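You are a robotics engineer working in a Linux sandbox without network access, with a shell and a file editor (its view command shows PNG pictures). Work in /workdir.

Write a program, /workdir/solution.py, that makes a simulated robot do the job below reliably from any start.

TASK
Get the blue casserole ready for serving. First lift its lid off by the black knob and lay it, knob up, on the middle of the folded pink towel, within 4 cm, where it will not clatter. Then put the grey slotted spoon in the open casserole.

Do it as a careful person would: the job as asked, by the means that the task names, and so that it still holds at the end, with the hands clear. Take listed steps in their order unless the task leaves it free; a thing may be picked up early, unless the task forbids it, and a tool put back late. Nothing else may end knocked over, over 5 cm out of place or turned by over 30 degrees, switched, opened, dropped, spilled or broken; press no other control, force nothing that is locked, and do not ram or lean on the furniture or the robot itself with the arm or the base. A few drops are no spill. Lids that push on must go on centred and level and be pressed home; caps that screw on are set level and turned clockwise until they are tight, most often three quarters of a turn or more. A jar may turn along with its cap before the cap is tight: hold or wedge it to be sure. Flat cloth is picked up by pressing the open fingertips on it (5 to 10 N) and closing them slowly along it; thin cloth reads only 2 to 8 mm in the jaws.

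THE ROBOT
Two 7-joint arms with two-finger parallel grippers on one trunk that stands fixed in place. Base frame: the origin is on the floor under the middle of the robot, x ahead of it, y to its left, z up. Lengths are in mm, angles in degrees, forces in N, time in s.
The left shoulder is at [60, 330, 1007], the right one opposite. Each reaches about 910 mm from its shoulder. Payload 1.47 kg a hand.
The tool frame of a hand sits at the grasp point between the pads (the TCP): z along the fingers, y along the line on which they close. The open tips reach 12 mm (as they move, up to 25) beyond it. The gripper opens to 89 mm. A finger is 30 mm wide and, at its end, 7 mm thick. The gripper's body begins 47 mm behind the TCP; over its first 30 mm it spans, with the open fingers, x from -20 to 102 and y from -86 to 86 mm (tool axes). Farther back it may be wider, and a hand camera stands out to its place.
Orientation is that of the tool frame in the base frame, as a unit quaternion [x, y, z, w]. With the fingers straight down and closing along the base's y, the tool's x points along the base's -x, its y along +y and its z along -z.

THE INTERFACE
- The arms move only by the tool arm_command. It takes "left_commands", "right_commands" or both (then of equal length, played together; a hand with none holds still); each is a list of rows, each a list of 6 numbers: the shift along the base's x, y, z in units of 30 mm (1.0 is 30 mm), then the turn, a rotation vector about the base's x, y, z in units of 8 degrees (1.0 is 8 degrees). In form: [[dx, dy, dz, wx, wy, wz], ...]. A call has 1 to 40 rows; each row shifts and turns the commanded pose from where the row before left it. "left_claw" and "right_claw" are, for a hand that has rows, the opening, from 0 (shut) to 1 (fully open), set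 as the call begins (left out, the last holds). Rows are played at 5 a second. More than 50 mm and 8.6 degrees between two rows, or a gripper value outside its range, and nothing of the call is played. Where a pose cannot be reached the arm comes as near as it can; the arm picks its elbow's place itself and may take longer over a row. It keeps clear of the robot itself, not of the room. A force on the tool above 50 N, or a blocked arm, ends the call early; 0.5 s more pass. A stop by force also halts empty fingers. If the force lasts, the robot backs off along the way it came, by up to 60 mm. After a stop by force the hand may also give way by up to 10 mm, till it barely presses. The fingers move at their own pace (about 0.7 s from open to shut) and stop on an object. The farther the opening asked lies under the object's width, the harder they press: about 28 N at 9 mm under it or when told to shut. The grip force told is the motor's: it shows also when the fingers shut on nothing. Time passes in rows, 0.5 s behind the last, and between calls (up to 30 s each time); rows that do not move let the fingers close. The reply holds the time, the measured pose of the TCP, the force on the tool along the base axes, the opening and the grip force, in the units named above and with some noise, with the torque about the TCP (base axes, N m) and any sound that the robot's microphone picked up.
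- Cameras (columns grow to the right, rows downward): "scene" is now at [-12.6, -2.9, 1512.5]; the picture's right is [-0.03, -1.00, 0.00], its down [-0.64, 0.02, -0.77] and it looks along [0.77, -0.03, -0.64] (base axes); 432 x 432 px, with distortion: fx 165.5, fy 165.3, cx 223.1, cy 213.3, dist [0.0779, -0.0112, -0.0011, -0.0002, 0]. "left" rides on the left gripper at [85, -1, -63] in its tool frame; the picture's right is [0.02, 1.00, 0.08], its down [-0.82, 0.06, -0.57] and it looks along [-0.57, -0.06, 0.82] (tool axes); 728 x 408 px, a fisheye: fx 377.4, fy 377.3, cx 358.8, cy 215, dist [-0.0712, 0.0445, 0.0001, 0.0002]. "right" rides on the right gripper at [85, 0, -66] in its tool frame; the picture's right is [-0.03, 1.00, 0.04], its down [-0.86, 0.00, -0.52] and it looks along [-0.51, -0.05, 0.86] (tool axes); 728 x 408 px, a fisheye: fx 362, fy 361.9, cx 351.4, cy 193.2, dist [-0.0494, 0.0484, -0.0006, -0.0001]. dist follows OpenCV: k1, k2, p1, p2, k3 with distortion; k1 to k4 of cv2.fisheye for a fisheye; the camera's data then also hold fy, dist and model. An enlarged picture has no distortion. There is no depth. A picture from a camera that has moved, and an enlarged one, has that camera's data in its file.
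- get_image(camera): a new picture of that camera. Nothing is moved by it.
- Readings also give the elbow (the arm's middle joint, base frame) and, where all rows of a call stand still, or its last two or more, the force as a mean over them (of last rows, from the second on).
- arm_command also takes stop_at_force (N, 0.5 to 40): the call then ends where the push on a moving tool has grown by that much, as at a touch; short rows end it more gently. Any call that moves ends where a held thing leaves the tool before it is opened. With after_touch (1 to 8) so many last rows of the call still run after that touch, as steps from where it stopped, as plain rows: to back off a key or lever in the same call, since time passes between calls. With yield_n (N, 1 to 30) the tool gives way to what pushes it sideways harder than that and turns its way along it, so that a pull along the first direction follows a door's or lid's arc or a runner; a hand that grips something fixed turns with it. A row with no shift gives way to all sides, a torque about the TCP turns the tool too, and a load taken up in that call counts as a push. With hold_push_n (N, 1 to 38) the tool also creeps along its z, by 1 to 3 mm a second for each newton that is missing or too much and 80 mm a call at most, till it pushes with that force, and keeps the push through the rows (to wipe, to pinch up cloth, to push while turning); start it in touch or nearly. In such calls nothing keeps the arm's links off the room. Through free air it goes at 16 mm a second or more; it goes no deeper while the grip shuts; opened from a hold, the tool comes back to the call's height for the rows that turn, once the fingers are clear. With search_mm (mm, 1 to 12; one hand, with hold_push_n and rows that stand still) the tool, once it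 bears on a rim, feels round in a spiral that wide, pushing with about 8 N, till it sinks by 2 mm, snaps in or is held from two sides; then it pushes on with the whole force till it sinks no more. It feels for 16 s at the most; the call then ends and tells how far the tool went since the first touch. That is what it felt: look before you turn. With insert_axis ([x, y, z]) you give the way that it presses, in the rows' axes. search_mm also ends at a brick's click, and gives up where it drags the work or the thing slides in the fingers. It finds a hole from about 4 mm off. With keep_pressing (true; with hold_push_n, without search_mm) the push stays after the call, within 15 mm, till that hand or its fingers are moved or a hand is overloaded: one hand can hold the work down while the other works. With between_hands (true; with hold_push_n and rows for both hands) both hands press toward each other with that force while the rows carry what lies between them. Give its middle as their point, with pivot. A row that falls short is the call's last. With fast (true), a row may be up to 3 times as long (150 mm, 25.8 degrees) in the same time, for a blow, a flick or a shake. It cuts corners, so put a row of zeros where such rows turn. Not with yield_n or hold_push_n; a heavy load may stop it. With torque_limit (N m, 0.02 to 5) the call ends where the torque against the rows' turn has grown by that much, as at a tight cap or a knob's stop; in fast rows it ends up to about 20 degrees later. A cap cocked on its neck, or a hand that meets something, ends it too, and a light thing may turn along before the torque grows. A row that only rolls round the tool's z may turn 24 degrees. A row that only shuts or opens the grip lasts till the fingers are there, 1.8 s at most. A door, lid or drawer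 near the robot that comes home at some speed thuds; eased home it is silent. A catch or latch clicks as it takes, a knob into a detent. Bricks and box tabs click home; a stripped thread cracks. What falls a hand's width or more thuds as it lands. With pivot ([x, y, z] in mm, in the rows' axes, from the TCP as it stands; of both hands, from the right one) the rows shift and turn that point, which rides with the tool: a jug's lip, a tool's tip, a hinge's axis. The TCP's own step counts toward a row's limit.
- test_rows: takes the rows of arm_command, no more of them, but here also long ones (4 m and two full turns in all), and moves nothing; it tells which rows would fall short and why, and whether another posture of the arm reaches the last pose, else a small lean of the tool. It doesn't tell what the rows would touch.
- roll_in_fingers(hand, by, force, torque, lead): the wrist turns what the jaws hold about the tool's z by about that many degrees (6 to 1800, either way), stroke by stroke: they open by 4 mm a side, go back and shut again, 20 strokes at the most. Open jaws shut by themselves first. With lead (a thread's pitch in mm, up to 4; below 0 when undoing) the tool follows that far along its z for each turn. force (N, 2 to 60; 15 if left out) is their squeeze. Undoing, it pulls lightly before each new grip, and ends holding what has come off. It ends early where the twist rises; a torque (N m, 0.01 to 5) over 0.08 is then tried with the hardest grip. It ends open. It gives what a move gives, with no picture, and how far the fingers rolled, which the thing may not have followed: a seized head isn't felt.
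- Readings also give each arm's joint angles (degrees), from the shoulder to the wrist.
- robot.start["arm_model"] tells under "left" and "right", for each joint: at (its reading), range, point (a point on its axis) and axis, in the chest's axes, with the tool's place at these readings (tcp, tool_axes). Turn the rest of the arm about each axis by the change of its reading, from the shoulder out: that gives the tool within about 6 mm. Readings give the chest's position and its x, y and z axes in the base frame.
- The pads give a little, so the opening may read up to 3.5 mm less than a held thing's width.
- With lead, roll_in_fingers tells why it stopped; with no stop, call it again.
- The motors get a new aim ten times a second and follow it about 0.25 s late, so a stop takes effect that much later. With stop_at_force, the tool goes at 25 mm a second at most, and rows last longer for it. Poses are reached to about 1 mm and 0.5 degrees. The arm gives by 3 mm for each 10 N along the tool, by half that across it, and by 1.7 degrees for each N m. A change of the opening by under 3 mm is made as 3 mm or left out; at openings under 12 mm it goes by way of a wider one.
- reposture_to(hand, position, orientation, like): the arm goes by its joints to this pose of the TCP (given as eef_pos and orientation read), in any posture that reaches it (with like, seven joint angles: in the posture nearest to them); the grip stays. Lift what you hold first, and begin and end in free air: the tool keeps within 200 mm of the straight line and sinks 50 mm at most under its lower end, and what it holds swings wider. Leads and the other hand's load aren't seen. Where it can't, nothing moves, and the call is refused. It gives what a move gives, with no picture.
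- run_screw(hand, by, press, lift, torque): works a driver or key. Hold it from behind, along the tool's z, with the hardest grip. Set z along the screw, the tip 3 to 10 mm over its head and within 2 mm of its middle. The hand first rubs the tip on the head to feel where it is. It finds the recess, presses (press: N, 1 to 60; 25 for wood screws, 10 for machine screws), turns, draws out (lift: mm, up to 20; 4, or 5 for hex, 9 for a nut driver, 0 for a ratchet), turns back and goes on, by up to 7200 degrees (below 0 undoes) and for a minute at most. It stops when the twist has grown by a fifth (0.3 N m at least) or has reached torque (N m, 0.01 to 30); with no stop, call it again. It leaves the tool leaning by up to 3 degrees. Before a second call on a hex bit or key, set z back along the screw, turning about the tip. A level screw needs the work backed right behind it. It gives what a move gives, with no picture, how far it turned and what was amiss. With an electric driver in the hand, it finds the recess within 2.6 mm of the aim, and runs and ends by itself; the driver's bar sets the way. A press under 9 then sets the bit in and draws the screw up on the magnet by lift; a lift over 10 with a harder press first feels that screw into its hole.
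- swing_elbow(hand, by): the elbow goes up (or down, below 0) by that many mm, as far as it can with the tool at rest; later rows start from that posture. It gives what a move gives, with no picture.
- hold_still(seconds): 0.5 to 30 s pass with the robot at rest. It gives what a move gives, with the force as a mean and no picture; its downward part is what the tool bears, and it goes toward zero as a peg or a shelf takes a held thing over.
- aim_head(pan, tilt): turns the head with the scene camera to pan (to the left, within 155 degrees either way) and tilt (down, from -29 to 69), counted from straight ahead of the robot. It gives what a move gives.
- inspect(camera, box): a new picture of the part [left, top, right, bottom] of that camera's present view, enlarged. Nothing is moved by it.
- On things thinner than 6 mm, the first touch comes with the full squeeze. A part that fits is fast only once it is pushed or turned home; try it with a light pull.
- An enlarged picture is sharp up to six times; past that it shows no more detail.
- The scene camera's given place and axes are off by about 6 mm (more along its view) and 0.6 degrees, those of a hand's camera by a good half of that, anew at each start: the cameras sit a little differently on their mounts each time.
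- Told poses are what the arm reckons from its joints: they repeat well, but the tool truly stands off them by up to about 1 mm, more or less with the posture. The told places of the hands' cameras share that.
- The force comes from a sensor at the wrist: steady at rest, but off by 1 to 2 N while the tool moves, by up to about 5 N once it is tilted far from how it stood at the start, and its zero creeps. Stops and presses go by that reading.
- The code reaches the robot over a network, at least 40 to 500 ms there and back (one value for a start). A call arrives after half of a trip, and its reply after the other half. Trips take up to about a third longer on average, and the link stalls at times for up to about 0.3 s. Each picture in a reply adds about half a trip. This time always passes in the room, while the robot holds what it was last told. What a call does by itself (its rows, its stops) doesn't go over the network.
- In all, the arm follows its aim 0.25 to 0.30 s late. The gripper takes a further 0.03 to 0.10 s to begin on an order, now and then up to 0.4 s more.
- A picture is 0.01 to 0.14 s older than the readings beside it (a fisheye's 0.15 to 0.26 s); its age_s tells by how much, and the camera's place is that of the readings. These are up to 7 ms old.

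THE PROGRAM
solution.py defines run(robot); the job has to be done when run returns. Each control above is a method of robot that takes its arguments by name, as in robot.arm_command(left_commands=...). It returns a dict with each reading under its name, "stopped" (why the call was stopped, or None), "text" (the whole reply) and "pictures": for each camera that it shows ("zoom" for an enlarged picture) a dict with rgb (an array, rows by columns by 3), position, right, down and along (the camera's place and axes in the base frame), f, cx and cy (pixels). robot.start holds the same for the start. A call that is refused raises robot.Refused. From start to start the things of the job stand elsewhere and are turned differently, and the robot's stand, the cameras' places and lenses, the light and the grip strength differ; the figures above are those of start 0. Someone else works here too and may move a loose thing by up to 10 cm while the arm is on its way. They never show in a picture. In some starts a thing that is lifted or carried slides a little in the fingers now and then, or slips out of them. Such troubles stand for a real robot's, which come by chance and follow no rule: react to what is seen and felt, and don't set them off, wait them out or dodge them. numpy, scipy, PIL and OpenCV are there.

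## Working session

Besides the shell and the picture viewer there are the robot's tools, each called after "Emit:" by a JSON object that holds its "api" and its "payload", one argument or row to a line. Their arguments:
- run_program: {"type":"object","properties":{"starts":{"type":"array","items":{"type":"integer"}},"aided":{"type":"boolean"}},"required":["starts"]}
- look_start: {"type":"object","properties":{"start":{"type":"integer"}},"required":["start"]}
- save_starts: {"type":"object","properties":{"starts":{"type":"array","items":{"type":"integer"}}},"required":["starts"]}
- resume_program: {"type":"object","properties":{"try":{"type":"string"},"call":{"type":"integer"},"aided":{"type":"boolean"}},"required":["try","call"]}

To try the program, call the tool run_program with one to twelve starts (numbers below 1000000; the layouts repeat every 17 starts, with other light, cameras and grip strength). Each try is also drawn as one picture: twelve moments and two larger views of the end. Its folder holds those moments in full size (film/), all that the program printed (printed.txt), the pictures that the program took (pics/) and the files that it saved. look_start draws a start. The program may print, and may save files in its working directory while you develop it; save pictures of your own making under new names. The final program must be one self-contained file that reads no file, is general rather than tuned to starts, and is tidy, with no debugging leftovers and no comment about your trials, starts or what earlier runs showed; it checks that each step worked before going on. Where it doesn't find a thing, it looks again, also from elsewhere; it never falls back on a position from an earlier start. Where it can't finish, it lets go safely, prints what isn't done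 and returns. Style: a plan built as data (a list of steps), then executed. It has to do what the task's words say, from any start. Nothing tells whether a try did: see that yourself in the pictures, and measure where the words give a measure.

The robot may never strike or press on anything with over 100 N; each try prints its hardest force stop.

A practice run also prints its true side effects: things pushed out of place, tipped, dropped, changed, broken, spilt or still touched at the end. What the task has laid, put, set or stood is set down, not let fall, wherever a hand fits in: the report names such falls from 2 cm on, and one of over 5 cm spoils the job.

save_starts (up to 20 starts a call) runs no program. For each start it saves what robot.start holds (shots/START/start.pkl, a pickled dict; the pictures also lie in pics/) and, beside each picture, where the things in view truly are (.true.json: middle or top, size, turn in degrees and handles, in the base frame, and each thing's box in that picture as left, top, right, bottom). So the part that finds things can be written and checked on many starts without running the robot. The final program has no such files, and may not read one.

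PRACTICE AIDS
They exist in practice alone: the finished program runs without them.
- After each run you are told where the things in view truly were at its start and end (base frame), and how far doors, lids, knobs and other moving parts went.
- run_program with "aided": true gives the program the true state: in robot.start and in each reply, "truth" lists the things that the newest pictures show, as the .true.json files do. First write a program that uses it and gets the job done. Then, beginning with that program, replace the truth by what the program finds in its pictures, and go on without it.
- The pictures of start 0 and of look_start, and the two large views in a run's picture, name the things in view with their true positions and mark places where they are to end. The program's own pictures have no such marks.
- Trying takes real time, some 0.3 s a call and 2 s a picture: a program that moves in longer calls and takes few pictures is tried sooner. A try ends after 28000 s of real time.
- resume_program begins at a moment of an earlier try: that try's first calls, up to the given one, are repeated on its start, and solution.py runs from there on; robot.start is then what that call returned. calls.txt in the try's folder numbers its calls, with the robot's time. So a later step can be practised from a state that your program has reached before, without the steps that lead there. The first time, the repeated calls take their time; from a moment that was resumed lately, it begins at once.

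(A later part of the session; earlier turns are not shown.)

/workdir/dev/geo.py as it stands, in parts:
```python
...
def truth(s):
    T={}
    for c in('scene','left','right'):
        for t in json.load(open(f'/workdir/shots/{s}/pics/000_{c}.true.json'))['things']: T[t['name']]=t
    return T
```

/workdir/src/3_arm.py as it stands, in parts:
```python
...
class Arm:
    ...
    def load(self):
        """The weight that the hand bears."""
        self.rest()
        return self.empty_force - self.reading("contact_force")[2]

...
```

```bash
cd /workdir && cat src/3_arm.py && cat src/4_plan.py
```

```text
# ---------------------------------------------------------------- arms

def finger_reach(opening):
    """How far the finger tips stand beyond the TCP; they swing forward as they close."""
    return np.sqrt(55.0 ** 2 - (opening / 2 - 9.0) ** 2) - 30.0


def lowest_tip(axes, opening):
    """How far the lowest corner of the finger tips lies under the TCP."""
    return (np.abs(axes[..., 2, 0]) * FINGER_HALF + np.abs(axes[..., 2, 1]) * (opening / 2 + 7)
            - axes[..., 2, 2] * finger_reach(opening))


def finger_boxes(opening):
    inner = opening / 2 - 3
    return [np.array(list(product((-17, 17), (side * inner, side * (inner + thick)), span)), float)
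            for side in (-1, 1) for thick, span in ((20, (-30, finger_reach(opening) + 2)), (55, (-60, -20)))]


def hand_balls(opening):
    """Balls that cover a hand and its wrist, in the tool frame: middles and radii. Fingers come first."""
    half = opening / 2
    pairs = [(half + 3, 6, 12), (half + 8, -20, 16), (half + 24, -55, 18), (20, -92, 33), (10, -135, 42)]
    balls = [(0, side * y, z, r) for y, z, r in pairs for side in (-1, 1)]
    balls += [(0, 0, -180, 44), (0, 0, -215, 46), (0, 0, -250, 48),
              (87, 0, -68, 23), (62, 0, -105, 14), (-45, 0, -135, 22)]
    balls = np.array(balls, float)
    return balls[:, :3], balls[:, 3]


class Arm:
    """One arm: its readings, a model of its joints, and its moves."""

    def __init__(self, robot, side, readings):
        self.robot, self.side, self.readings = robot, side, readings
        model, chest = robot.start["arm_model"][side], np.array(robot.start["chest position"])
        self.zero, self.limits = np.array(model["at"]), np.array(model["range"])
        self.points, self.hinges = np.array(model["point"]) + chest, unit(np.array(model["axis"]))
        self.zero_tool = pose(np.array(model["tcp"]) + chest, np.array(model["tool_axes"]).T)
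        self.shoulder = self.points[0]
        self.deployed = False
        self.empty_force = 0.0

    @property
    def tool(self):
        return pose(self.reading("eef_pos"), Rotation.from_quat(self.reading("orientation")).as_matrix())

    @property
    def joints(self):
        return self.reading("joint angles")

    @property
    def opening(self):
        return float(self.reading("gripper_width"))

    def reading(self, name):
        return np.array(self.readings[f"{self.side}_{name}"], float)

    def forward(self, joints):
        """The tool's pose, and each joint's place and axis, at these joint angles."""
        axes, shift, places, hinges = np.eye(3), np.zeros(3), [], []
        for point, hinge, angle in zip(self.points, self.hinges, np.radians(joints - self.zero)):
            places.append(axes @ point + shift)
            hinges.append(axes @ hinge)
            axes = axes @ cv2.Rodrigues(hinge * angle)[0]
            shift = places[-1] - axes @ point
        return pose(shift, axes) @ self.zero_tool, np.array(places), np.array(hinges)

    def solve(self, joints, goal):
        """The joint angles that reach the goal with the least change, or None."""
        for _ in range(25):
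            tool, places, hinges = self.forward(joints)
            error = np.append((goal - tool)[:3, 3] / 300, cv2.Rodrigues(goal[:3, :3] @ tool[:3, :3].T)[0])
            if length(error) < 2e-3:
                within = np.all((joints > self.limits[:, 0] + 4) & (joints < self.limits[:, 1] - 4))
                return joints if within and length(places[5] - self.shoulder) < ARM_SPAN else None
            rates = np.vstack([np.cross(hinges, tool[:3, 3] - places).T / 300, hinges.T])
            change = rates.T @ np.linalg.solve(rates @ rates.T + 1e-3 * np.eye(6), error)
            joints = joints + np.degrees(change) * min(1.0, 0.3 / np.abs(change).max())
        return None

    def trace(self, path):
        """The joint angles along a path from the present pose, or None where the arm can't follow it."""
        postures = [self.joints]
        for a, b in zip([self.tool] + path, path):
            count = int(np.ceil(strides(a, b, 40, 12)))
            for i in range(1, count + 1):
                postures.append(self.solve(postures[-1], between(a, b, i / count)))
                if postures[-1] is None:
                    return None
        return postures[1:]

    def strain(self, tools):
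        """For tool poses, roughly: the distance from shoulder to wrist, and the last joint's angle."""
        to_wrist = tools[..., :3, 3] - WRIST_BACK * tools[..., :3, 2] - self.shoulder
        x, y, z = np.moveaxis(np.einsum("...i,...ij->...j", to_wrist, tools[..., :3, :3]), -1, 0)
        elbow_side = x - 0.3 * length(to_wrist) * tools[..., 2, 0]
        return np.hypot(z, np.hypot(x, y) - WRIST_ASIDE), np.degrees(np.arctan2(y, elbow_side))

    def balls(self, joints, opening):
        """Balls that cover the hand and the arm: middles and radii."""
        tool, places, _ = self.forward(joints)
        middles, radii = hand_balls(opening)
        links = np.concatenate([np.linspace(places[5], places[3], 7), np.linspace(places[3], places[0], 5)[1:]])
        return np.concatenate([placed(tool, middles), links]), np.append(radii, np.linspace(55, 85, len(links)))

    def command(self, rows, opening=None, **options):
        if opening is not None:
            options[f"{self.side}_claw"] = opening / FULL_OPENING
        self.readings.update(self.robot.arm_command(**{f"{self.side}_commands": rows}, **options))
        return self.readings["stopped"]

    def rows(self, path, pace, eased):
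        """Rows along a path, pace mm each at most, starting and ending softly if eased."""
        path = [self.tool] + path
        marks = np.cumsum([0] + [strides(a, b, pace, min(7.5, 0.35 * pace)) for a, b in zip(path, path[1:])])
        count = int(np.ceil(marks[-1])) + (2 if eased and marks[-1] > 0.3 else 0)
        speeds = np.array([min(i + 1, count - i, 3) if eased else 1 for i in range(count)])
        poses = [path[0]]
        for mark in np.cumsum(speeds) / speeds.sum() * marks[-1]:
            i = min(np.searchsorted(marks, mark), len(path) - 1)
            poses.append(between(path[i - 1], path[i], (mark - marks[i - 1]) / (marks[i] - marks[i - 1])))
        steps = [difference(a, b) for a, b in zip(poses, poses[1:])]
        return [np.append(shift / 30, turn / 8).tolist() for shift, turn in steps]

    def move(self, path, pace=25.0, opening=None):
        """Follows the path to its end."""
        if self.trace(path) is None:
            raise Setback(f"the {self.side} arm can't reach along its way")
        rows = self.rows(path, pace, eased=True) + [[0.0] * 6]
        for first in range(0, len(rows), 40):
            stopped = self.command(rows[first:first + 40], opening)
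            if stopped:
                raise Setback(stopped)
        if strides(self.tool, path[-1], 8, 4) > 1:
            raise Setback(f"the {self.side} arm fell short")

    def feel(self, goal, force, pace=1.5):
        """Creeps toward the goal and tells whether it touched something on the way."""
        rows = self.rows([goal], pace, eased=False)
        return any(self.command(rows[first:first + 40], stop_at_force=force) for first in range(0, len(rows), 40))

    def rest(self, opening=None):
        """Stands still for a moment, while the fingers move to an opening if one is given."""
        self.command([[0.0] * 6] * (3 if opening is None else 5), opening)

    def load(self):
        """The weight that the hand bears."""
        self.rest()
        return self.empty_force - self.reading("contact_force")[2]

    def tare(self):
        self.rest()
        self.empty_force = self.reading("contact_force")[2]

    def deploy(self, yaw, distance, height):
        """Takes up the working posture: elbow over the line to the hand, camera on the far side."""
        goal = pose(at_height(self.shoulder + heading(yaw) * distance, height), hand_axes(yaw, VIEW_TILT))
        joints = self.solve(np.array([yaw * self.hinges[0, 2], -10, 0, 110, 0, 45, 0]), goal)
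        self.readings.update(self.robot.reposture_to(
            hand=self.side, position=goal[:3, 3].tolist(),
            orientation=Rotation.from_matrix(goal[:3, :3]).as_quat().tolist(), like=joints.tolist()))
        if self.readings["stopped"]:
            raise Setback(self.readings["stopped"])
        self.deployed = True

    def viewpoint(self, target, height, aside=(0.0, 0.0, 0.0)):
        """A tool pose whose camera looks at the target from that height, as steeply as the arm can."""
        yaw = bearing(target - self.shoulder)
        for tilt in np.arange(VIEW_TILT, 75, 3):
            back = (height - target[2]) * np.tan(np.radians(tilt - VIEW_TILT))
            axes = hand_axes(yaw, tilt)
            tool = pose(at_height(target + aside - heading(yaw) * back, height) - axes @ CAMERA_PLACE, axes)
            if self.strain(tool)[0] < ARM_SPAN - 15:
                break
        return tool


# ---------------------------------------------------------------- what is known of the worktop

class World:
    """Where things were last seen."""

    def __init__(self):
        self.pot = None             # the middle of its foot
        self.pot_yaw = 0.0
        self.radius = USUAL_RADIUS
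        self.lid = None             # a pose in the middle of the knob's head, z along the lid's axis
        self.towel = None
        self.spoon = None
        self.clutter = None

    @property
    def table(self):
        return self.pot[2]

    @property
    def rim(self):
        return self.table + RIM_HEIGHT * self.radius

    def note_clutter(self, overhead, front):
        points = find_clutter(overhead, front, self)
        self.clutter = cKDTree(points) if len(points) else None

    def pot_posts(self):
        """Upright cylinders that cover the pot and its handles: (middle, radius, top)."""
        ears = np.array([[x, y, 0] for x in (-1.13, 1.13) for y in (-0.24, 0, 0.24)]) * self.radius
        return [(self.pot, self.radius, self.rim)] + [
            (ear, 0.14 * self.radius, self.rim - 5) for ear in placed(pose(self.pot, turned(self.pot_yaw)), ears)]

    def gaps(self, middles, radii, posts=None):
        """The free distance from each ball to the clutter and the posts, by default pot, lid and towel."""
        if posts is None:
            knob = self.lid[:3, 3]
            posts = self.pot_posts() + [(knob, self.radius, knob[2] - 25), (knob, 22, knob[2] + 7),
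                                        (self.towel.middle, 135, self.towel.middle[2])]
        spans = [(apart(middles, middle) - radius, top) for middle, radius, top in posts]
        if self.clutter is not None:
            spans.append((self.clutter.query(middles[..., :2], distance_upper_bound=200)[0],
                          self.table + CLUTTER_HEIGHT))
        return np.min([np.hypot(np.maximum(level, 0), np.maximum(middles[..., 2] - top, 0))
                       for level, top in spans], axis=0) - radii

    def hand_room(self, middles, radii):
        """The least free distance round a hand's balls; the fingers may come down to the worktop."""
        over_table = (middles[..., 2] - radii - self.table)[..., 4:].min(axis=-1)
        return np.minimum(self.gaps(middles, radii)[..., 2:].min(axis=-1), over_table)

    def lid_spot(self):
        """The point nearest the towel's middle over which the lid comes down clear of everything."""
        shifts = np.array([[x, y, 0] for x, y in product(range(-30, 31, 2), repeat=2) if np.hypot(x, y) <= 30])
        spots = self.towel.middle + shifts
        room = self.gaps(spots, self.radius, self.pot_posts())
        return spots[np.argmax(np.minimum(room, 14) - 0.4 * length(shifts))]

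    def spoon_in_pot(self):
        bowl = placed(self.spoon.pose, np.array([[BOWL_MIDDLE * self.spoon.scale, 0, 0]]))[0]
        return apart(bowl, self.pot) < 0.85 * self.radius and bowl[2] < self.rim - 45

    def spoon_lies_flat(self):
        return slant(self.spoon.pose) < 6 and self.spoon.pose[2, 3] < self.table + GRIP_HEIGHT + 14


# ---------------------------------------------------------------- planning the spoon's way

def spoon_holds():
    """Poses of the tool in the spoon's frame that hold it by its grip, and how awkward each is."""
    holds, costs = [], []
    for along, tilt, lean, flip in product((0, -22, 22), np.arange(-45, 53, 7.5), (0, -10, 10), (0, 180)):
        axes = turned(roll=lean) @ hand_axes(0, tilt) @ turned(flip)
        corner = np.clip(-axes[2, 0] * 25, -10, 10)
        pinch = axes @ [corner, 0, finger_reach(GRIP_WIDTH) - 5]
        height = lowest_tip(axes, GRIP_WIDTH) + 1 - GRIP_HEIGHT
        holds.append(pose([along - pinch[0], -pinch[1], height], axes))
        costs.append(abs(along) / 8 + (abs(tilt - 15) / 15) ** 2 + abs(lean) / 1.5)
    return np.array(holds), np.array(costs)


HOLDS, HOLD_COSTS = spoon_holds()


def tool_costs(world, arm, tools, lift):
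    """How awkward tool poses are, to be left upward by lift; infinite where they won't do."""
    stretch, twist = arm.strain(tools)
    stretch = np.maximum(stretch, arm.strain(raised(tools, lift))[0])
    fine = (stretch < ARM_SPAN - 3) & (stretch > 230) & (np.abs(twist) < 172)
    middles, radii = hand_balls(SPOON_OPENING)
    room = np.full(fine.shape, -np.inf)
    if fine.any():
        room[fine] = world.hand_room(placed(tools[fine], middles), radii)
    costs = ((np.maximum(stretch - 595, 0) / 16) ** 2 + (np.maximum(330 - stretch, 0) / 30) ** 2
             + (twist / 90) ** 2 + (np.maximum(28 - room, 0) / 5) ** 2)
    return np.where(room > -12, costs, np.inf)


def carry_height(world):
    return world.rim + GRIP_HEIGHT + 32


def way_into_pot(world, yaw):
    """Poses of the spoon from level over the pot to leaning in it, its bowl toward yaw."""
    foot = BOWL_FOOT * world.spoon.scale
    reach = INNER_FLOOR[0] * world.radius - 26
    stand = world.pot + heading(yaw) * reach + UP * INNER_FLOOR[1] * world.radius
    span, rise = reach + INNER_RIM[0] * world.radius, world.rim - stand[2]
    slope = np.degrees(np.arctan2(rise, span) + np.arcsin((foot[2] + 8) / np.hypot(rise, span)))

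    def on_foot(height, pitch):
        return pose(stand + UP * height, turned(yaw, pitch)) @ pose(-foot)
    return [on_foot(carry_height(world) - stand[2], 0), on_foot(22, slope), on_foot(0, slope)]


def ways_over(world, start, end):
    """The ways of the spoon up from start and across to end, the shorter turn first."""
    first, last = bearing(start[:3, 0]), bearing(end[:3, 0])
    dip = max(0.0, -start[2, 0] * BOWL_FOOT[0], start[2, 0] * GRIP_HALF)
    top = raised(start, max(carry_height(world) + dip - start[2, 3], 0))
    short = wrapped(last - first)
    for turn in [short] + ([short - np.copysign(360, short)] if abs(short) > 120 else []):
        yield [top] + [pose(at_height(start[:3, 3] + (end - start)[:3, 3] * share, carry_height(world)),
                            turned(first + turn * share)) for share in np.linspace(0, 1, 2 + int(abs(turn) / 25))]


def way_room(world, arm, tools, hold=None):
    """The least free distance along a path of the tool, or None where the arm can't follow it."""
    postures = arm.trace(tools)
    if postures is None:
        return None
    room = min(world.hand_room(*arm.balls(joints, SPOON_OPENING)) for joints in postures)
    if hold is not None and world.clutter is not None:
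        carried = Spoon(np.array(tools) @ np.linalg.inv(hold), world.spoon.scale)
        room = min(room, world.gaps(*spoon_balls(carried), posts=[]).min())
    return room


def way_down_to(world, arm, grasp):
    """The empty tool's way to a little above a grasp."""
    return [raised(grasp, max(world.rim + 70 - grasp[2, 3], 60)), raised(grasp, 45)]


POT_YAWS = np.arange(0, 360, 10)


def leaning_costs(world, arm, holds):
    """For each hold and each of POT_YAWS: how awkward it is to lean the spoon in the pot so."""
    ways = np.array([way_into_pot(world, yaw) for yaw in POT_YAWS])
    costs = (tool_costs(world, arm, ways[None, :, 2] @ holds[:, None], 45)
             + tool_costs(world, arm, ways[None, :, 0] @ holds[:, None], 0)) / 2
    return costs + (wrapped(POT_YAWS - bearing(world.pot - arm.shoulder)) / 90) ** 2


def resting_places(world):
    """Poses in which the spoon would lie free, within the stretch of worktop that the things span."""
    spoon = world.spoon
    bearers = np.array([[-10.0, 0, 0], [BOWL_MIDDLE * spoon.scale, 0, 0]])
    known = np.concatenate([placed(spoon.pose, bearers), world.pot + CIRCLE * world.radius * 0.9,
                            world.towel.middle + CIRCLE * 80])
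    hull = cv2.convexHull(known[:, :2].astype(np.float32))

    def borne(point):
        return cv2.pointPolygonTest(hull, (float(point[0]), float(point[1])), True) > -6
    grips = [point for point in level_grid(known[1], world.table + GRIP_HEIGHT, 600, 25.0).reshape(-1, 3)
             if borne(point)]
    places = np.array([pose(grip, turned(yaw)) for grip in grips for yaw in bearing(grip) + np.arange(-100, 61, 10)
                       if borne(grip + heading(yaw) * bearers[1, 0])]).reshape(-1, 4, 4)
    return places[world.gaps(*spoon_balls(Spoon(places, spoon.scale))).min(axis=-1) > 22]


Carry = namedtuple("Carry", "arm hold resting")


def first_sound(world, options):
    """The first (arm, hold, resting place, last poses) that passes on the arm's model, as a Carry."""
    tight = []
    for arm, hold, resting, ending in options:
        grasp = world.spoon.pose @ hold
        for way in ways_over(world, world.spoon.pose, ending[0]):
            tools = way_down_to(world, arm, grasp) + [grasp] + [spoon @ hold for spoon in way + ending]
            room = way_room(world, arm, tools, hold)
            if room is not None and room > 8:
                return Carry(arm, hold, resting)
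            if room is not None and room > -12:
                tight.append((room, Carry(arm, hold, resting)))
    return max(tight, key=lambda option: option[0])[1] if tight else None


def cheapest(costs, count, each):
    """The indices (row, column) of the lowest finite costs, with no more than each from one row."""
    columns = np.argsort(costs, axis=1)[:, :each]
    pairs = [(row, column) for row in range(len(costs)) for column in columns[row] if np.isfinite(costs[row, column])]
    return sorted(pairs, key=lambda pair: costs[pair])[:count]


def plan_carry(world, arm, arms):
    """How the arm is to hold the spoon: for the pot or, failing that, to lay it down handier first."""
    picking = HOLD_COSTS + tool_costs(world, arm, world.spoon.pose @ HOLDS,
                                      max(carry_height(world) - world.spoon.pose[2, 3], 60))
    direct = picking[:, None] + leaning_costs(world, arm, HOLDS)
    carry = first_sound(world, [(arm, HOLDS[i], None, way_into_pot(world, POT_YAWS[j]))
                                for i, j in cheapest(direct, 16, 3)])
    places = resting_places(world) if carry is None else []
    if not len(places):
        return carry
    onward = np.full(len(places), np.inf)
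    for other in arms:
        leaning = HOLD_COSTS + leaning_costs(world, other, HOLDS).min(axis=1) + 10 * (other is not arm)
        best = np.argsort(leaning)[:8]
        costs = leaning[best, None] + tool_costs(world, other, places[None] @ HOLDS[best, None], 150)
        onward = np.minimum(onward, costs.min(axis=0))
    best = np.argsort(picking)[:10]
    costs = picking[best, None] + tool_costs(world, arm, places[None] @ HOLDS[best, None], 150) + onward
    return first_sound(world, [(arm, HOLDS[best[i]], places[j], [places[j]]) for i, j in cheapest(costs, 40, 12)])
```

```bash
cd /workdir && cat solution.py && cat dev/build.sh dev/t2.py dev/t3.py dev/geo.py dev/mont.py && ls runs runs/006_start6 runs/006_start6/pics | head -120
```

```text
import numpy as np, pickle, cv2
from scipy.spatial.transform import Rotation as Rot
def frame(az, tilt, roll=0):
    R0=np.array([[1,0,0],[0,-1,0],[0,0,-1.]])
    return Rot.from_euler('z',az,degrees=True).as_matrix()@Rot.from_euler('y',-tilt,degrees=True).as_matrix()@R0@Rot.from_euler('z',roll,degrees=True).as_matrix()
def project(pic,P):
    P=np.asarray(P,float); d=P-pic['position']
    x,y,z=d@pic['right'],d@pic['down'],d@pic['along']
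    m=pic.get('model'); k=pic.get('dist')
    if m=='fisheye':
        r=np.hypot(x,y)+1e-9; t=np.arctan2(r,z); t2=t*t
        s=t*(1+t2*(k[0]+t2*(k[1]+t2*(k[2]+t2*k[3]))))/r; u,v=x*s,y*s
    else:
        z=np.maximum(z,1e-3); u,v=x/z,y/z
        if m=='radial':
            r2=np.minimum(u*u+v*v,4); s=1+r2*(k[0]+r2*(k[1]+r2*k[4]))
            u,v=u*s+2*k[2]*u*v+k[3]*(r2+2*u*u), v*s+k[2]*(r2+2*v*v)+2*k[3]*u*v
    return np.stack([pic['cx']+pic['f']*u,pic['cy']+pic.get('fy',pic['f'])*v],-1)
class A:
    def __init__(s,robot): s.r=robot; s.last=robot.start
    def pos(s,h): return np.array(s.last[h+'_eef_pos'])
    def rot(s,h): return Rot.from_quat(s.last[h+'_orientation'])
    def show(s,h,tag=''):
        l=s.last; print(tag,l['time_s'],l[h+'_eef_pos'],'q',[int(x) for x in l[h+'_joint angles']],'el',[int(x) for x in l[h+'_elbow']],'F',l[h+'_contact_force'],'T',l[h+'_wrist_torque'],'w',l[h+'_gripper_width'],l[h+'_grip_force'],l['stopped'],[x for x in l['text'].split('\n') if not x.startswith(('left_','right_','chest','head','time_s','stop'))])
    def move(s,h,p,R=None,step=25,parts=1,claw=None,**kw):
        d=np.array(p)-s.pos(h); w=np.zeros(3) if R is None else (Rot.from_matrix(R)*s.rot(h).inv()).as_rotvec(degrees=True)
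        n=int(max(np.linalg.norm(d)/step,np.linalg.norm(w)/7)/parts)+1
        n=min(n,40)
        if claw is not None: kw[h+'_claw']=claw/89
        for i in range(parts):
            s.last=s.r.arm_command(**{h+'_commands':[(np.r_[d/30,w/8]/n/parts).tolist()]*n},**kw); s.show(h)
    def claw(s,h,w,n=4,**kw):
        s.last=s.r.arm_command(**{h+'_commands':[[0]*6]*n,h+'_claw':w/89},**kw); s.show(h,'claw')
    def zoom(s,cam,P,half):
        pic=s.r.get_image(camera=cam)['pictures'][cam]; u,v=project(pic,P)
        H,W=pic['rgb'].shape[:2]
        try: return s.r.inspect(camera=cam,box=[max(0,int(u-half)),max(0,int(v-half)),min(W,int(u+half)),min(H,int(v+half))])
        except s.r.Refused as e: print(e)
import numpy as np, cv2
class Chain:
    def __init__(s,m,chest):
        s.at=np.array(m['at']); s.lim=np.array(m['range']); s.pt=np.array(m['point'])+chest; s.ax=np.array(m['axis']); s.ax/=np.linalg.norm(s.ax,axis=1,keepdims=True)
        s.tcp=np.array(m['tcp'])+chest; s.R=np.array(m['tool_axes']).T
    def fk(s,q):
        R=np.eye(3); t=np.zeros(3); P=[];Ax=[]
        for p,a,d in zip(s.pt,s.ax,np.radians(q-s.at)):
            P.append(R@p+t); Ax.append(R@a)
            R=R@cv2.Rodrigues(a*d)[0]; t=P[-1]-R@p
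        return R@s.tcp+t,R@s.R,np.array(P),np.array(Ax)
    def ik(s,q,p,R,W=np.ones(7),n=20):
        q=np.array(q,float)
        for i in range(n):
            p0,R0,P,A=s.fk(q)
            e=np.r_[(p-p0)/300,cv2.Rodrigues(R@R0.T)[0].ravel()]
            if np.linalg.norm(e)<1e-3: break
            J=np.r_[np.cross(A,p0-P).T/300,A.T]*W
            dq=W*(J.T@np.linalg.solve(J@J.T+1e-3*np.eye(6),e))
            q=np.clip(q+np.degrees(dq)*min(1,0.3/np.abs(dq).max()),s.lim[:,0],s.lim[:,1])
        return q,np.linalg.norm(e)
def tip(w): return 12+np.sqrt(55**2-(35.5-(89-w)/2)**2)-42
def run(robot):
    a=A(robot); T={}
    def tr():
        for t in a.last.get('truth',[]): T[t['name']]=t
    def shot(*cams):
        for c in cams:
            r=robot.get_image(camera=c)
            for t in r['truth']: T[t['name']]=t
    def pt(*ns):
        for n in ns: t=T[n]; print('   TRUE',n,t['centre'],t['yaw'],t['tilt'],t['foot_top_z'],t.get('handles'))
    tr()
    S={'left':np.array([60,330,1007.]),'right':np.array([60,-330,1007.])}
    C={h:Chain(robot.start['arm_model'][h],robot.start['chest position']) for h in S}
    def polar(h,p): d=np.array(p)[:2]-S[h][:2]; return np.degrees(np.arctan2(d[1],d[0])),np.linalg.norm(d)
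    def u(az): return np.array([np.cos(np.radians(az)),np.sin(np.radians(az)),0])
    tz=T['casserole']['foot_top_z'][0]
    def ready(h,az,d):
        p=S[h]+u(az)*d; p[2]=tz+300; R=frame(az,33)
        q,e=C[h].ik([az*C[h].ax[0][2],-10,0,110,0,45,0],p,R); print('like',q.round())
        a.last=robot.reposture_to(hand=h,position=p.tolist(),orientation=Rot.from_matrix(R).as_quat().tolist(),like=q.tolist()); a.show(h,'ready')
    def reach(h,p,t):
        d=polar(h,p)[1]; t=np.radians(t)
        return np.hypot(d-247*np.sin(t)-76*np.cos(t),p[2]+247*np.cos(t)-76*np.sin(t)-1007)
    def view(h,P,back=0):
        az,d=polar(h,P)
        for t in range(33,60,3):
            R=frame(az,t); cam=np.array(P)-u(az)*(back+(tz+365-P[2])*np.tan(np.radians(t-33))); cam[2]=tz+365
            p=cam-R@[85,0,-64]
            if reach(h,p,t)<625: break
        a.move(h,p,R)
    knob=np.array(T['casserole lid']['handles'][0]); tow=np.array(T['folded hand towel']['centre'])
    h=min(S,key=lambda h:max(polar(h,knob)[1],polar(h,tow)[1]))
    az,d=polar(h,knob)
    if h=='right': ready('left',0,450); shot('left')
    ready(h,az,min(590,d-30)); shot(h,'scene')
    view(h,tow); shot(h)
    view(h,knob,70); shot(h)
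    view(h,knob); shot(h)
    t=next(t for t in range(20,60,5) if max(reach(h,knob+[0,0,60],t),reach(h,np.r_[tow[:2],knob[2]+50],t))<620)
    for k in range(2):
        knob=np.array(T['casserole lid']['handles'][0]); az,d=polar(h,knob); R=frame(az,t)
        tt=np.radians(t); dd=(16-12*np.sin(tt))/np.cos(tt)
        g=knob-R@[-3,0,tip(38)-dd]; print('tilt',t,'grasp',g)
        a.move(h,g+[0,0,40],R,claw=62); shot(h)
    a.move(h,g+[0,0,6],R,step=10); shot(h)
    a.move(h,g+[0,0,-20],R,step=1.5,stop_at_force=4)
    a.move(h,a.pos(h)+[0,0,7],R); a.claw(h,0); shot(h)
    a.move(h,a.pos(h)+[0,0,40],R,step=8); a.claw(h,0); shot(h,'scene'); pt('casserole lid')
    tow=np.array(T['folded hand towel']['centre']); R2=frame(polar(h,tow)[0],t)
    p=np.r_[tow[:2],0]-R2@[-3,0,tip(38)-dd]; p[2]=a.pos(h)[2]
    a.move(h,p,R2,step=20); shot('left','right','scene'); pt('casserole lid')
    a.move(h,p-[0,0,75],R2,step=15); shot(h)
    a.move(h,p-[0,0,140],R2,step=2,stop_at_force=5); a.claw(h,0); shot(h); pt('casserole lid','folded hand towel')
    a.claw(h,70); shot(h); pt('casserole lid')
    a.move(h,a.pos(h)+[0,0,70],R2)
    view(h,tow); shot(h,'scene'); pt('casserole lid','folded hand towel')
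    h='left'
    pot=np.array(T['casserole']['centre']); view(h,pot); shot(h)
    sp=np.array(T['slotted spoon']['centre'])
    view(h,sp,70); shot(h); view(h,sp); shot(h)
    hd=np.array(T['slotted spoon']['handles'][0]); yaw=T['slotted spoon']['yaw']; L=T['slotted spoon']['size'][0]
    az,d=polar(h,hd); out=np.cos(np.radians(yaw-az))>0; ya=yaw if out else yaw+180
    t=next(t for t in range(10,60,5) if reach(h,hd+[0,0,180],t)<610)
    R=frame(ya,t); tt=np.radians(t)
    for k in range(2):
        hd=np.array(T['slotted spoon']['handles'][0])
        g=hd-R@[-8,0,tip(24)-3]; g[2]=tz+tip(44)*np.cos(tt)+15*np.sin(tt); print('tilt',t,'grasp',g)
        if k==0: a.move(h,g+[0,0,150],R,claw=44); shot(h)
        a.move(h,g+[0,0,50],R); shot(h)
    a.move(h,g+[0,0,12],R,step=10); shot(h)
    a.move(h,g+[0,0,-15],R,step=1.5,stop_at_force=4)
    a.move(h,a.pos(h)+[0,0,2.5],R); a.claw(h,0); shot(h); pt('slotted spoon')
    g=a.pos(h); sp=np.array(T['slotted spoon']['centre']); tp=sp+u(yaw)*L/2; tp[2]=tz
    a.move(h,g+[0,0,160],R,step=15); a.claw(h,0); shot(h,'scene'); pt('slotted spoon')
    pot=np.array(T['casserole']['centre']); Rp=T['casserole']['size'][1]/2; H=T['casserole']['size'][2]
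    azp=polar(h,pot)[0]
    psi=azp if out else azp-100
    span=Rp*2-30; phi=np.degrees(np.arctan2(H-5,span))+4
    M=Rot.from_euler('z',psi,degrees=True)*Rot.from_euler('y',phi,degrees=True)*Rot.from_euler('z',-yaw,degrees=True)
    tp2=np.r_[pot[:2],tz+5]+u(psi)*(Rp-30)
    p=tp2+M.apply(g-tp); R2=M.as_matrix()@R
    a.move(h,p+[0,0,140],R2,step=20); shot('left','right','scene'); pt('slotted spoon')
    a.move(h,p+[0,0,20],R2,step=15); shot(h); pt('slotted spoon')
    for k in range(8):
        a.move(h,a.pos(h)-[0,0,7],R2,step=2,stop_at_force=4); st=a.last['stopped']; a.claw(h,0); tr(); pt('slotted spoon')
        if st: break
    a.claw(h,50); shot(h); pt('slotted spoon')
    a.move(h,a.pos(h)+[0,0,90],R2); shot('left','right','scene'); pt('slotted spoon')
    view(h,pot); shot(h)
    print({k:(v['centre'],v.get('size'),v.get('yaw')) for k,v in T.items() if 'spray' in k or 'clean' in k or 'tank' in k})
#!/bin/bash
cd /workdir; cat src/[1-5]_*.py > dev/sol.py
if [ "$1" = dev ]; then cat dev/sol.py dev/wrap.py > solution.py; else cp dev/sol.py solution.py; fi
import sys,os,pickle,time,types
from sol import *
import geo
np.set_printoptions(precision=0,suppress=True)
for s in sorted(int(x) for x in os.listdir('../shots')):
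    d=pickle.load(open(f'../shots/{s}/start.pkl','rb')); T=geo.truth(s)
    rob=types.SimpleNamespace(start=d); arms=[Arm(rob,h,d) for h in('left','right')]
    t0=time.time()
    V=[View(p,c,arms,np.zeros(3)) for c,p in d['pictures'].items()]
    foot=find_closed_pot(V); t1=time.time()
    tz=T['casserole']['foot_top_z'][0]
    tw=find_towel(V,foot[2],USUAL_TOWEL); t2=time.time()
    out=[]
    for v in V:
        sp=find_spoon([v],foot,tz)
        out.append(None if sp is None else ((sp.pose[:2,3]-T['slotted spoon']['handles'][0][:2]).round().astype(int).tolist(),round(wrapped(bearing(sp.pose[:3,0])-T['slotted spoon']['yaw'])),round(float(spoon_scores([v],[sp])[0]),2)))
    print(s,foot-at_height(T['casserole']['centre'],tz),tw and (tw.middle[:2]-T['folded hand towel']['centre'][:2]),tw and round(wrapped(2*(tw.yaw-T['folded hand towel']['yaw']))/2),str(out).replace(' ',''),'%.1f %.1f %.1f'%(t1-t0,t2-t1,time.time()-t2))
import sys,os,pickle,time,types
from sol import *
import geo
from mont import mont
ims=[]
def show(v):
    im=v.data['rgb'][:,:,::-1].copy()
    for m,c in((v.blue,(255,255,0)),(v.pink,(0,255,0)),(v.clear,(0,0,255))):
        cv2.drawContours(im,cv2.findContours(m.astype(np.uint8),cv2.RETR_LIST,cv2.CHAIN_APPROX_NONE)[0],-1,c,1)
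    return im
if __name__=='__main__':
  for s in map(int,sys.argv[1:]):
    d=pickle.load(open(f'../shots/{s}/start.pkl','rb'))
    rob=types.SimpleNamespace(start=d); arms=[Arm(rob,h,d) for h in('left','right')]
    ims.append(np.hstack([show(View(p,c,arms,np.zeros(3)))[80:408] for c,p in d['pictures'].items()]))
  mont(ims,1,'m1.png',0.9)
import numpy as np, cv2, json, pickle
def load(p):
    d=json.load(open(p[:-4]+'.json')); d={k:(np.array(v) if isinstance(v,list) else v) for k,v in d.items()}
    d['rgb']=cv2.imread(p)[:,:,::-1].copy(); return d
def project(pic,P):
    P=np.asarray(P,float); d=P-pic['position']
    x,y,z=d@pic['right'],d@pic['down'],d@pic['along']
    m=pic.get('model'); k=pic.get('dist')
    if m=='fisheye':
        r=np.hypot(x,y)+1e-9; t=np.arctan2(r,z); t2=t*t
        s=t*(1+t2*(k[0]+t2*(k[1]+t2*(k[2]+t2*k[3]))))/r; u,v=x*s,y*s
    else:
        z=np.maximum(z,1e-3); u,v=x/z,y/z
        if m=='radial':
            r2=np.minimum(u*u+v*v,4); s=1+r2*(k[0]+r2*(k[1]+r2*k[4]))
            u,v=u*s+2*k[2]*u*v+k[3]*(r2+2*u*u), v*s+k[2]*(r2+2*v*v)+2*k[3]*u*v
    return np.stack([pic['cx']+pic['f']*u,pic['cy']+pic.get('fy',pic['f'])*v],-1)
def rays(pic,px):
    px=np.asarray(px,float).reshape(-1,1,2)
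    K=np.array([[pic['f'],0,pic['cx']],[0,pic.get('fy',pic['f']),pic['cy']],[0,0,1]])
    if pic.get('model')=='fisheye': n=cv2.fisheye.undistortPoints(px,K,np.array(pic['dist'],float))
    else: n=cv2.undistortPoints(px,K,np.array(pic.get('dist',np.zeros(5)),float))
    n=n.reshape(-1,2); d=n[:,:1]*pic['right']+n[:,1:]*pic['down']+pic['along']
    return d/np.linalg.norm(d,axis=1,keepdims=True)
def onz(pic,px,z):
    d=rays(pic,px); return pic['position']+d*((z-pic['position'][2])/d[:,2:])
def ortho(pic,z,x0,x1,y0,y1,s):
    X,Y=np.meshgrid(np.arange(x1,x0,-s),np.arange(y1,y0,-s),indexing='ij')
    uv=project(pic,np.stack([X,Y,np.full(X.shape,z)],-1)).astype(np.float32)
    return cv2.remap(pic['rgb'],uv[...,0],uv[...,1],cv2.INTER_LINEAR)
def truth(s):
    T={}
    for c in('scene','left','right'):
        for t in json.load(open(f'/workdir/shots/{s}/pics/000_{c}.true.json'))['things']: T[t['name']]=t
    return T
import sys,cv2,numpy as np
def mont(files,cols,out,scale=1.0):
    ims=[cv2.imread(f) if isinstance(f,str) else f for f in files]
    ims=[cv2.resize(i,None,fx=scale,fy=scale,interpolation=cv2.INTER_AREA if scale<1 else cv2.INTER_CUBIC) for i in ims]
    h=max(i.shape[0] for i in ims);w=max(i.shape[1] for i in ims)
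    rows=(len(ims)+cols-1)//cols
    M=np.zeros((rows*h,cols*w,3),np.uint8)
    for k,i in enumerate(ims):
        M[k//cols*h:k//cols*h+i.shape[0],k%cols*w:k%cols*w+i.shape[1]]=i
    cv2.imwrite(out,M)
if __name__=='__main__':
    mont(sys.argv[4:],int(sys.argv[2]),sys.argv[1],float(sys.argv[3]))
runs:
002_start0
003_start0
005_start0
006_start6

runs/006_start6:
calls.txt
film
film.png
pics
printed.txt
solution.py

runs/006_start6/pics:
000_left.json
000_left.png
000_right.json
000_right.png
000_scene.json
000_scene.png
002_left.json
002_left.png
005_right.json
005_right.png
006_scene.json
006_scene.png
008_right.json
008_right.png
011_right.json
011_right.png
013_right.json
013_right.png
015_right.json
015_right.png
017_right.json
017_right.png
020_right.json
020_right.png
025_right.json
025_right.png
028_right.json
028_right.png
029_scene.json
029_scene.png
031_left.json
031_left.png
032_right.json
032_right.png
033_scene.json
033_scene.png
035_right.json
035_right.png
039_right.json
039_right.png
041_right.json
041_right.png
045_right.json
045_right.png
046_scene.json
046_scene.png
048_left.json
048_left.png
051_left.json
051_left.png
053_left.json
053_left.png
055_left.json
055_left.png
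058_left.json
058_left.png
060_left.json
060_left.png
062_left.json
062_left.png
067_left.json
067_left.png
071_left.json
071_left.png
072_scene.json
072_scene.png
074_left.json
074_left.png
075_right.json
075_right.png
076_scene.json
076_scene.png
078_left.json
078_left.png
099_left.json
099_left.png
101_left.json
101_left.png
102_right.json
102_right.png
104_scene.json
104_scene.png
106_left.json
106_left.png
```

View /workdir/start0/pics/000_scene.png

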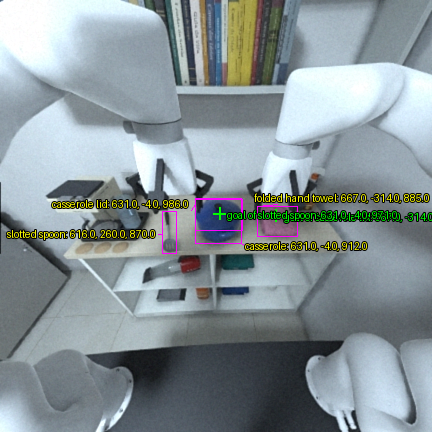

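```bash
cd /workdir/runs/006_start6/pics && python3 ../../../dev/mont.py /workdir/dev/m2.png 3 0.7 008_right.png 011_right.png 013_right.png 015_right.png 028_right.png 045_right.png 048_left.png 053_left.png 058_left.png 067_left.png 071_left.png 106_left.png; cat 008_right.json; cat 006_scene.json; nproc; free -g
```

```text
{"position": [721.4, -291.5, 1233.2], "right": [0.1346, -0.9901, -0.0395], "down": [-0.9903, -0.1329, -0.042], "along": [0.0363, 0.0447, -0.9983], "f": 356.0, "cx": 348.6, "cy": 209.6, "fy": 355.9, "dist": [-0.0482, 0.0564, -0.0025, 0.0001], "model": "fisheye", "age_s": 0.168}{"position": [-20.6, -3.8, 1498.6], "right": [-0.0476, -0.9989, 0.0], "down": [-0.757, 0.0361, -0.6524], "along": [0.6516, -0.0311, -0.7579], "f": 167.2, "cx": 219.1, "cy": 216.3, "fy": 167.2, "dist": [0.0906, -0.006, -0.0007, 0.0004, 0], "model": "radial", "age_s": 0.02}2
               total        used        free      shared  buff/cache   available
Mem:               3           0           3           0           0           3
Swap:              0           0           0
```

View /workdir/dev/m2.png

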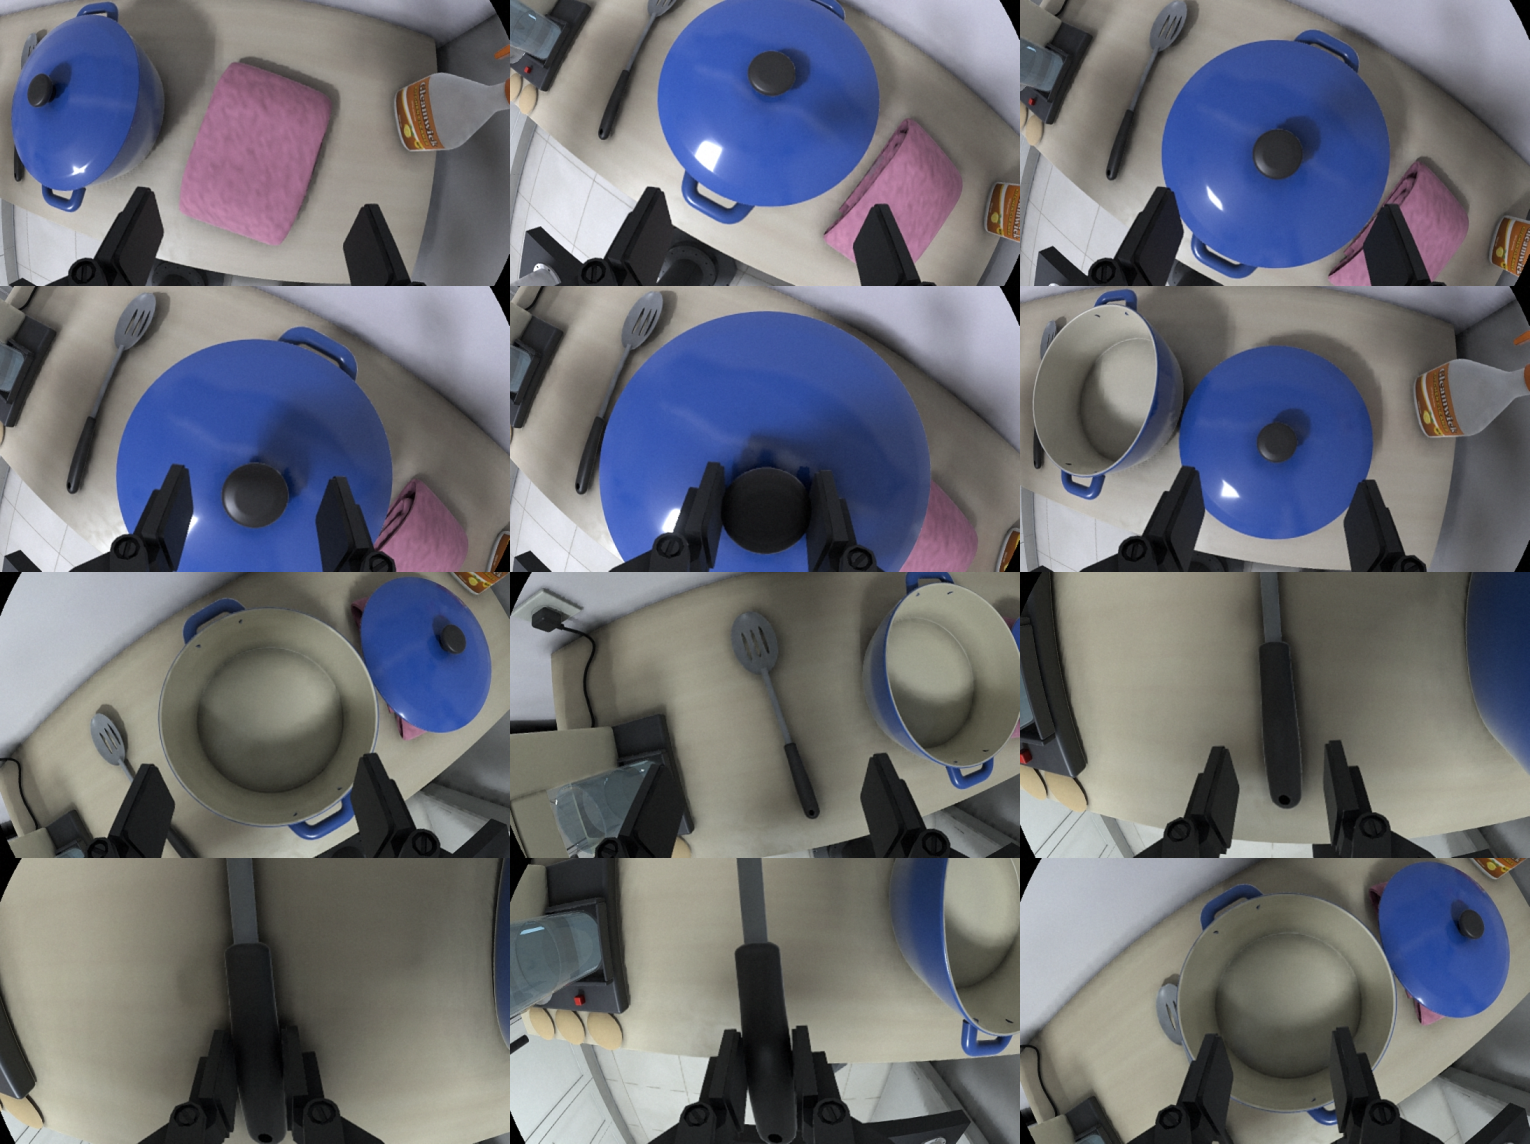

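```bash
cd /workdir/dev && cat > t4.py <<'E'
import os,pickle,numpy as np,geo
S={'L':np.array([60,330]),'R':np.array([60,-330])}
def pol(h,p): d=np.array(p[:2])-S[h]; return '%s%4d/%4d'%(h,np.degrees(np.arctan2(d[1],d[0])),np.linalg.norm(d))
for s in list(range(17))+[17,18,19,22,25,29,31,33]:
    d=pickle.load(open(f'../shots/{s}/start.pkl','rb')); T=geo.truth(s)
    I=lambda v:'(%s)'%','.join('%d'%x for x in v)
    pot=T['casserole']['centre'];tw=T['folded hand towel']['centre'];sp=T['slotted spoon']
    print('%2d'%s,I(d['left_eef_pos']),I(d['right_eef_pos']),'pot',I(pot[:2]),pol('L',pot),pol('R',pot),'tw',I(tw[:2]),pol('L',tw),pol('R',tw),'sp',I(sp['handles'][0][:2]),'%d'%sp['yaw'],pol('L',sp['handles'][0]),pol('R',sp['handles'][0]),I(d['head pan, tilt']))
E
python3 t4.py
```

```text
 0 (307,91,1263) (356,-162,1214) pot (631,-4) L -30/ 661 R  29/ 657 tw (667,-314) L -46/ 884 R   1/ 607 sp (711,287) -164 L  -3/ 652 R  43/ 896 (-1,40)
 1 (299,112,1283) (302,-106,1274) pot (627,28) L -28/ 642 R  32/ 670 tw (661,-276) L -45/ 853 R   5/ 603 sp (476,211) 18 L -15/ 432 R  52/ 682 (-1,41)
 2 (363,148,1223) (299,-114,1270) pot (784,65) L -20/ 770 R  28/ 824 tw (659,-240) L -43/ 826 R   8/ 605 sp (690,267) 172 L  -5/ 633 R  43/ 867 (4,48)
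 3 (363,144,1220) (357,-159,1240) pot (634,54) L -25/ 636 R  33/ 690 tw (652,-279) L -45/ 849 R   4/ 594 sp (643,315) -19 L  -1/ 583 R  47/ 869 (0,47)
 4 (365,141,1237) (354,-166,1254) pot (710,21) L -25/ 719 R  28/ 738 tw (637,-240) L -44/ 811 R   8/ 583 sp (504,211) 2 L -15/ 459 R  50/ 699 (-1,44)
 5 (384,76,1208) (321,-222,1189) pot (792,-127) L -31/ 862 R  15/ 759 tw (622,-373) L -51/ 900 R  -4/ 563 sp (832,137) 152 L -14/ 795 R  31/ 902 (-6,36)
 6 (374,114,1224) (347,-180,1238) pot (762,-32) L -27/ 789 R  23/ 762 tw (723,-294) L -43/ 910 R   3/ 663 sp (656,201) 6 L -12/ 609 R  41/ 798 (-2,49)
 7 (358,158,1197) (347,-180,1260) pot (721,-53) L -30/ 763 R  22/ 716 tw (640,-361) L -49/ 902 R  -3/ 580 sp (738,223) 154 L  -8/ 686 R  39/ 874 (0,30)
 8 (302,105,1277) (350,-174,1260) pot (769,4) L -24/ 780 R  25/ 783 tw (690,-313) L -45/ 900 R   1/ 630 sp (806,350) -172 L   1/ 746 R  42/1009 (2,43)
 9 (354,166,1231) (369,-126,1218) pot (734,6) L -25/ 747 R  26/ 753 tw (665,-336) L -47/ 899 R   0/ 605 sp (507,364) -22 L   4/ 448 R  57/ 825 (-1,41)
10 (302,106,1265) (360,-153,1221) pot (613,32) L -28/ 628 R  33/ 660 tw (672,-277) L -44/ 861 R   4/ 614 sp (775,271) -163 L  -4/ 717 R  40/ 934 (3,47)
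11 (314,232,1258) (301,-110,1256) pot (714,147) L -15/ 679 R  36/ 809 tw (710,-210) L -39/ 845 R  10/ 660 sp (615,344) -5 L   1/ 555 R  50/ 873 (0,47)
12 (340,193,1201) (373,-117,1230) pot (715,75) L -21/ 702 R  31/ 770 tw (722,-239) L -40/ 872 R   7/ 668 sp (659,239) 5 L  -8/ 605 R  43/ 826 (-9,47)
13 (364,141,1210) (303,-102,1285) pot (746,-1) L -25/ 761 R  25/ 760 tw (674,-298) L -45/ 878 R   2/ 614 sp (558,358) -20 L   3/ 498 R  54/ 849 (1,33)
14 (368,434,1218) (318,39,1169) pot (547,482) L  17/ 510 R  59/ 946 tw (686,238) L  -8/ 632 R  42/ 845 sp (237,547) 72 L  50/ 280 R  78/ 894 (40,43)
15 (295,125,1274) (306,-94,1268) pot (723,59) L -22/ 716 R  30/ 768 tw (729,-239) L -40/ 878 R   7/ 675 sp (566,267) 19 L  -7/ 509 R  49/ 782 (-1,48)
16 (314,339,1276) (315,54,1167) pot (551,586) L  27/ 553 R  61/1039 tw (696,319) L   0/ 636 R  45/ 908 sp (484,796) -128 L  47/ 630 R  69/1203 (37,44)
17 (373,117,1214) (352,-169,1244) pot (631,-4) L -30/ 661 R  29/ 657 tw (667,-314) L -46/ 884 R   1/ 607 sp (711,287) -164 L  -3/ 652 R  43/ 896 (-2,47)
18 (294,127,1283) (374,-114,1208) pot (627,28) L -28/ 642 R  32/ 670 tw (661,-276) L -45/ 853 R   5/ 603 sp (476,211) 18 L -15/ 432 R  52/ 682 (0,46)
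19 (345,184,1259) (291,-131,1287) pot (784,65) L -20/ 770 R  28/ 824 tw (659,-240) L -43/ 826 R   8/ 605 sp (690,267) 172 L  -5/ 633 R  43/ 867 (1,40)
22 (373,117,1236) (349,-175,1217) pot (792,-127) L -31/ 862 R  15/ 759 tw (622,-373) L -51/ 900 R  -4/ 563 sp (832,137) 152 L -14/ 795 R  31/ 902 (-6,32)
25 (365,141,1197) (302,-105,1285) pot (769,4) L -24/ 780 R  25/ 783 tw (690,-313) L -45/ 900 R   1/ 630 sp (806,350) -172 L   1/ 746 R  42/1009 (0,40)
29 (296,122,1264) (369,-130,1210) pot (715,75) L -21/ 702 R  31/ 770 tw (722,-239) L -40/ 872 R   7/ 668 sp (659,239) 5 L  -8/ 605 R  43/ 826 (1,50)
31 (307,345,1221) (317,46,1191) pot (547,482) L  17/ 510 R  59/ 946 tw (686,238) L  -8/ 632 R  42/ 845 sp (237,547) 72 L  50/ 280 R  78/ 894 (39,37)
33 (152,609,1240) (320,10,1204) pot (552,586) L  27/ 554 R  61/1039 tw (696,319) L   0/ 636 R  45/ 908 sp (485,795) -129 L  47/ 629 R  69/1202 (42,35)
```

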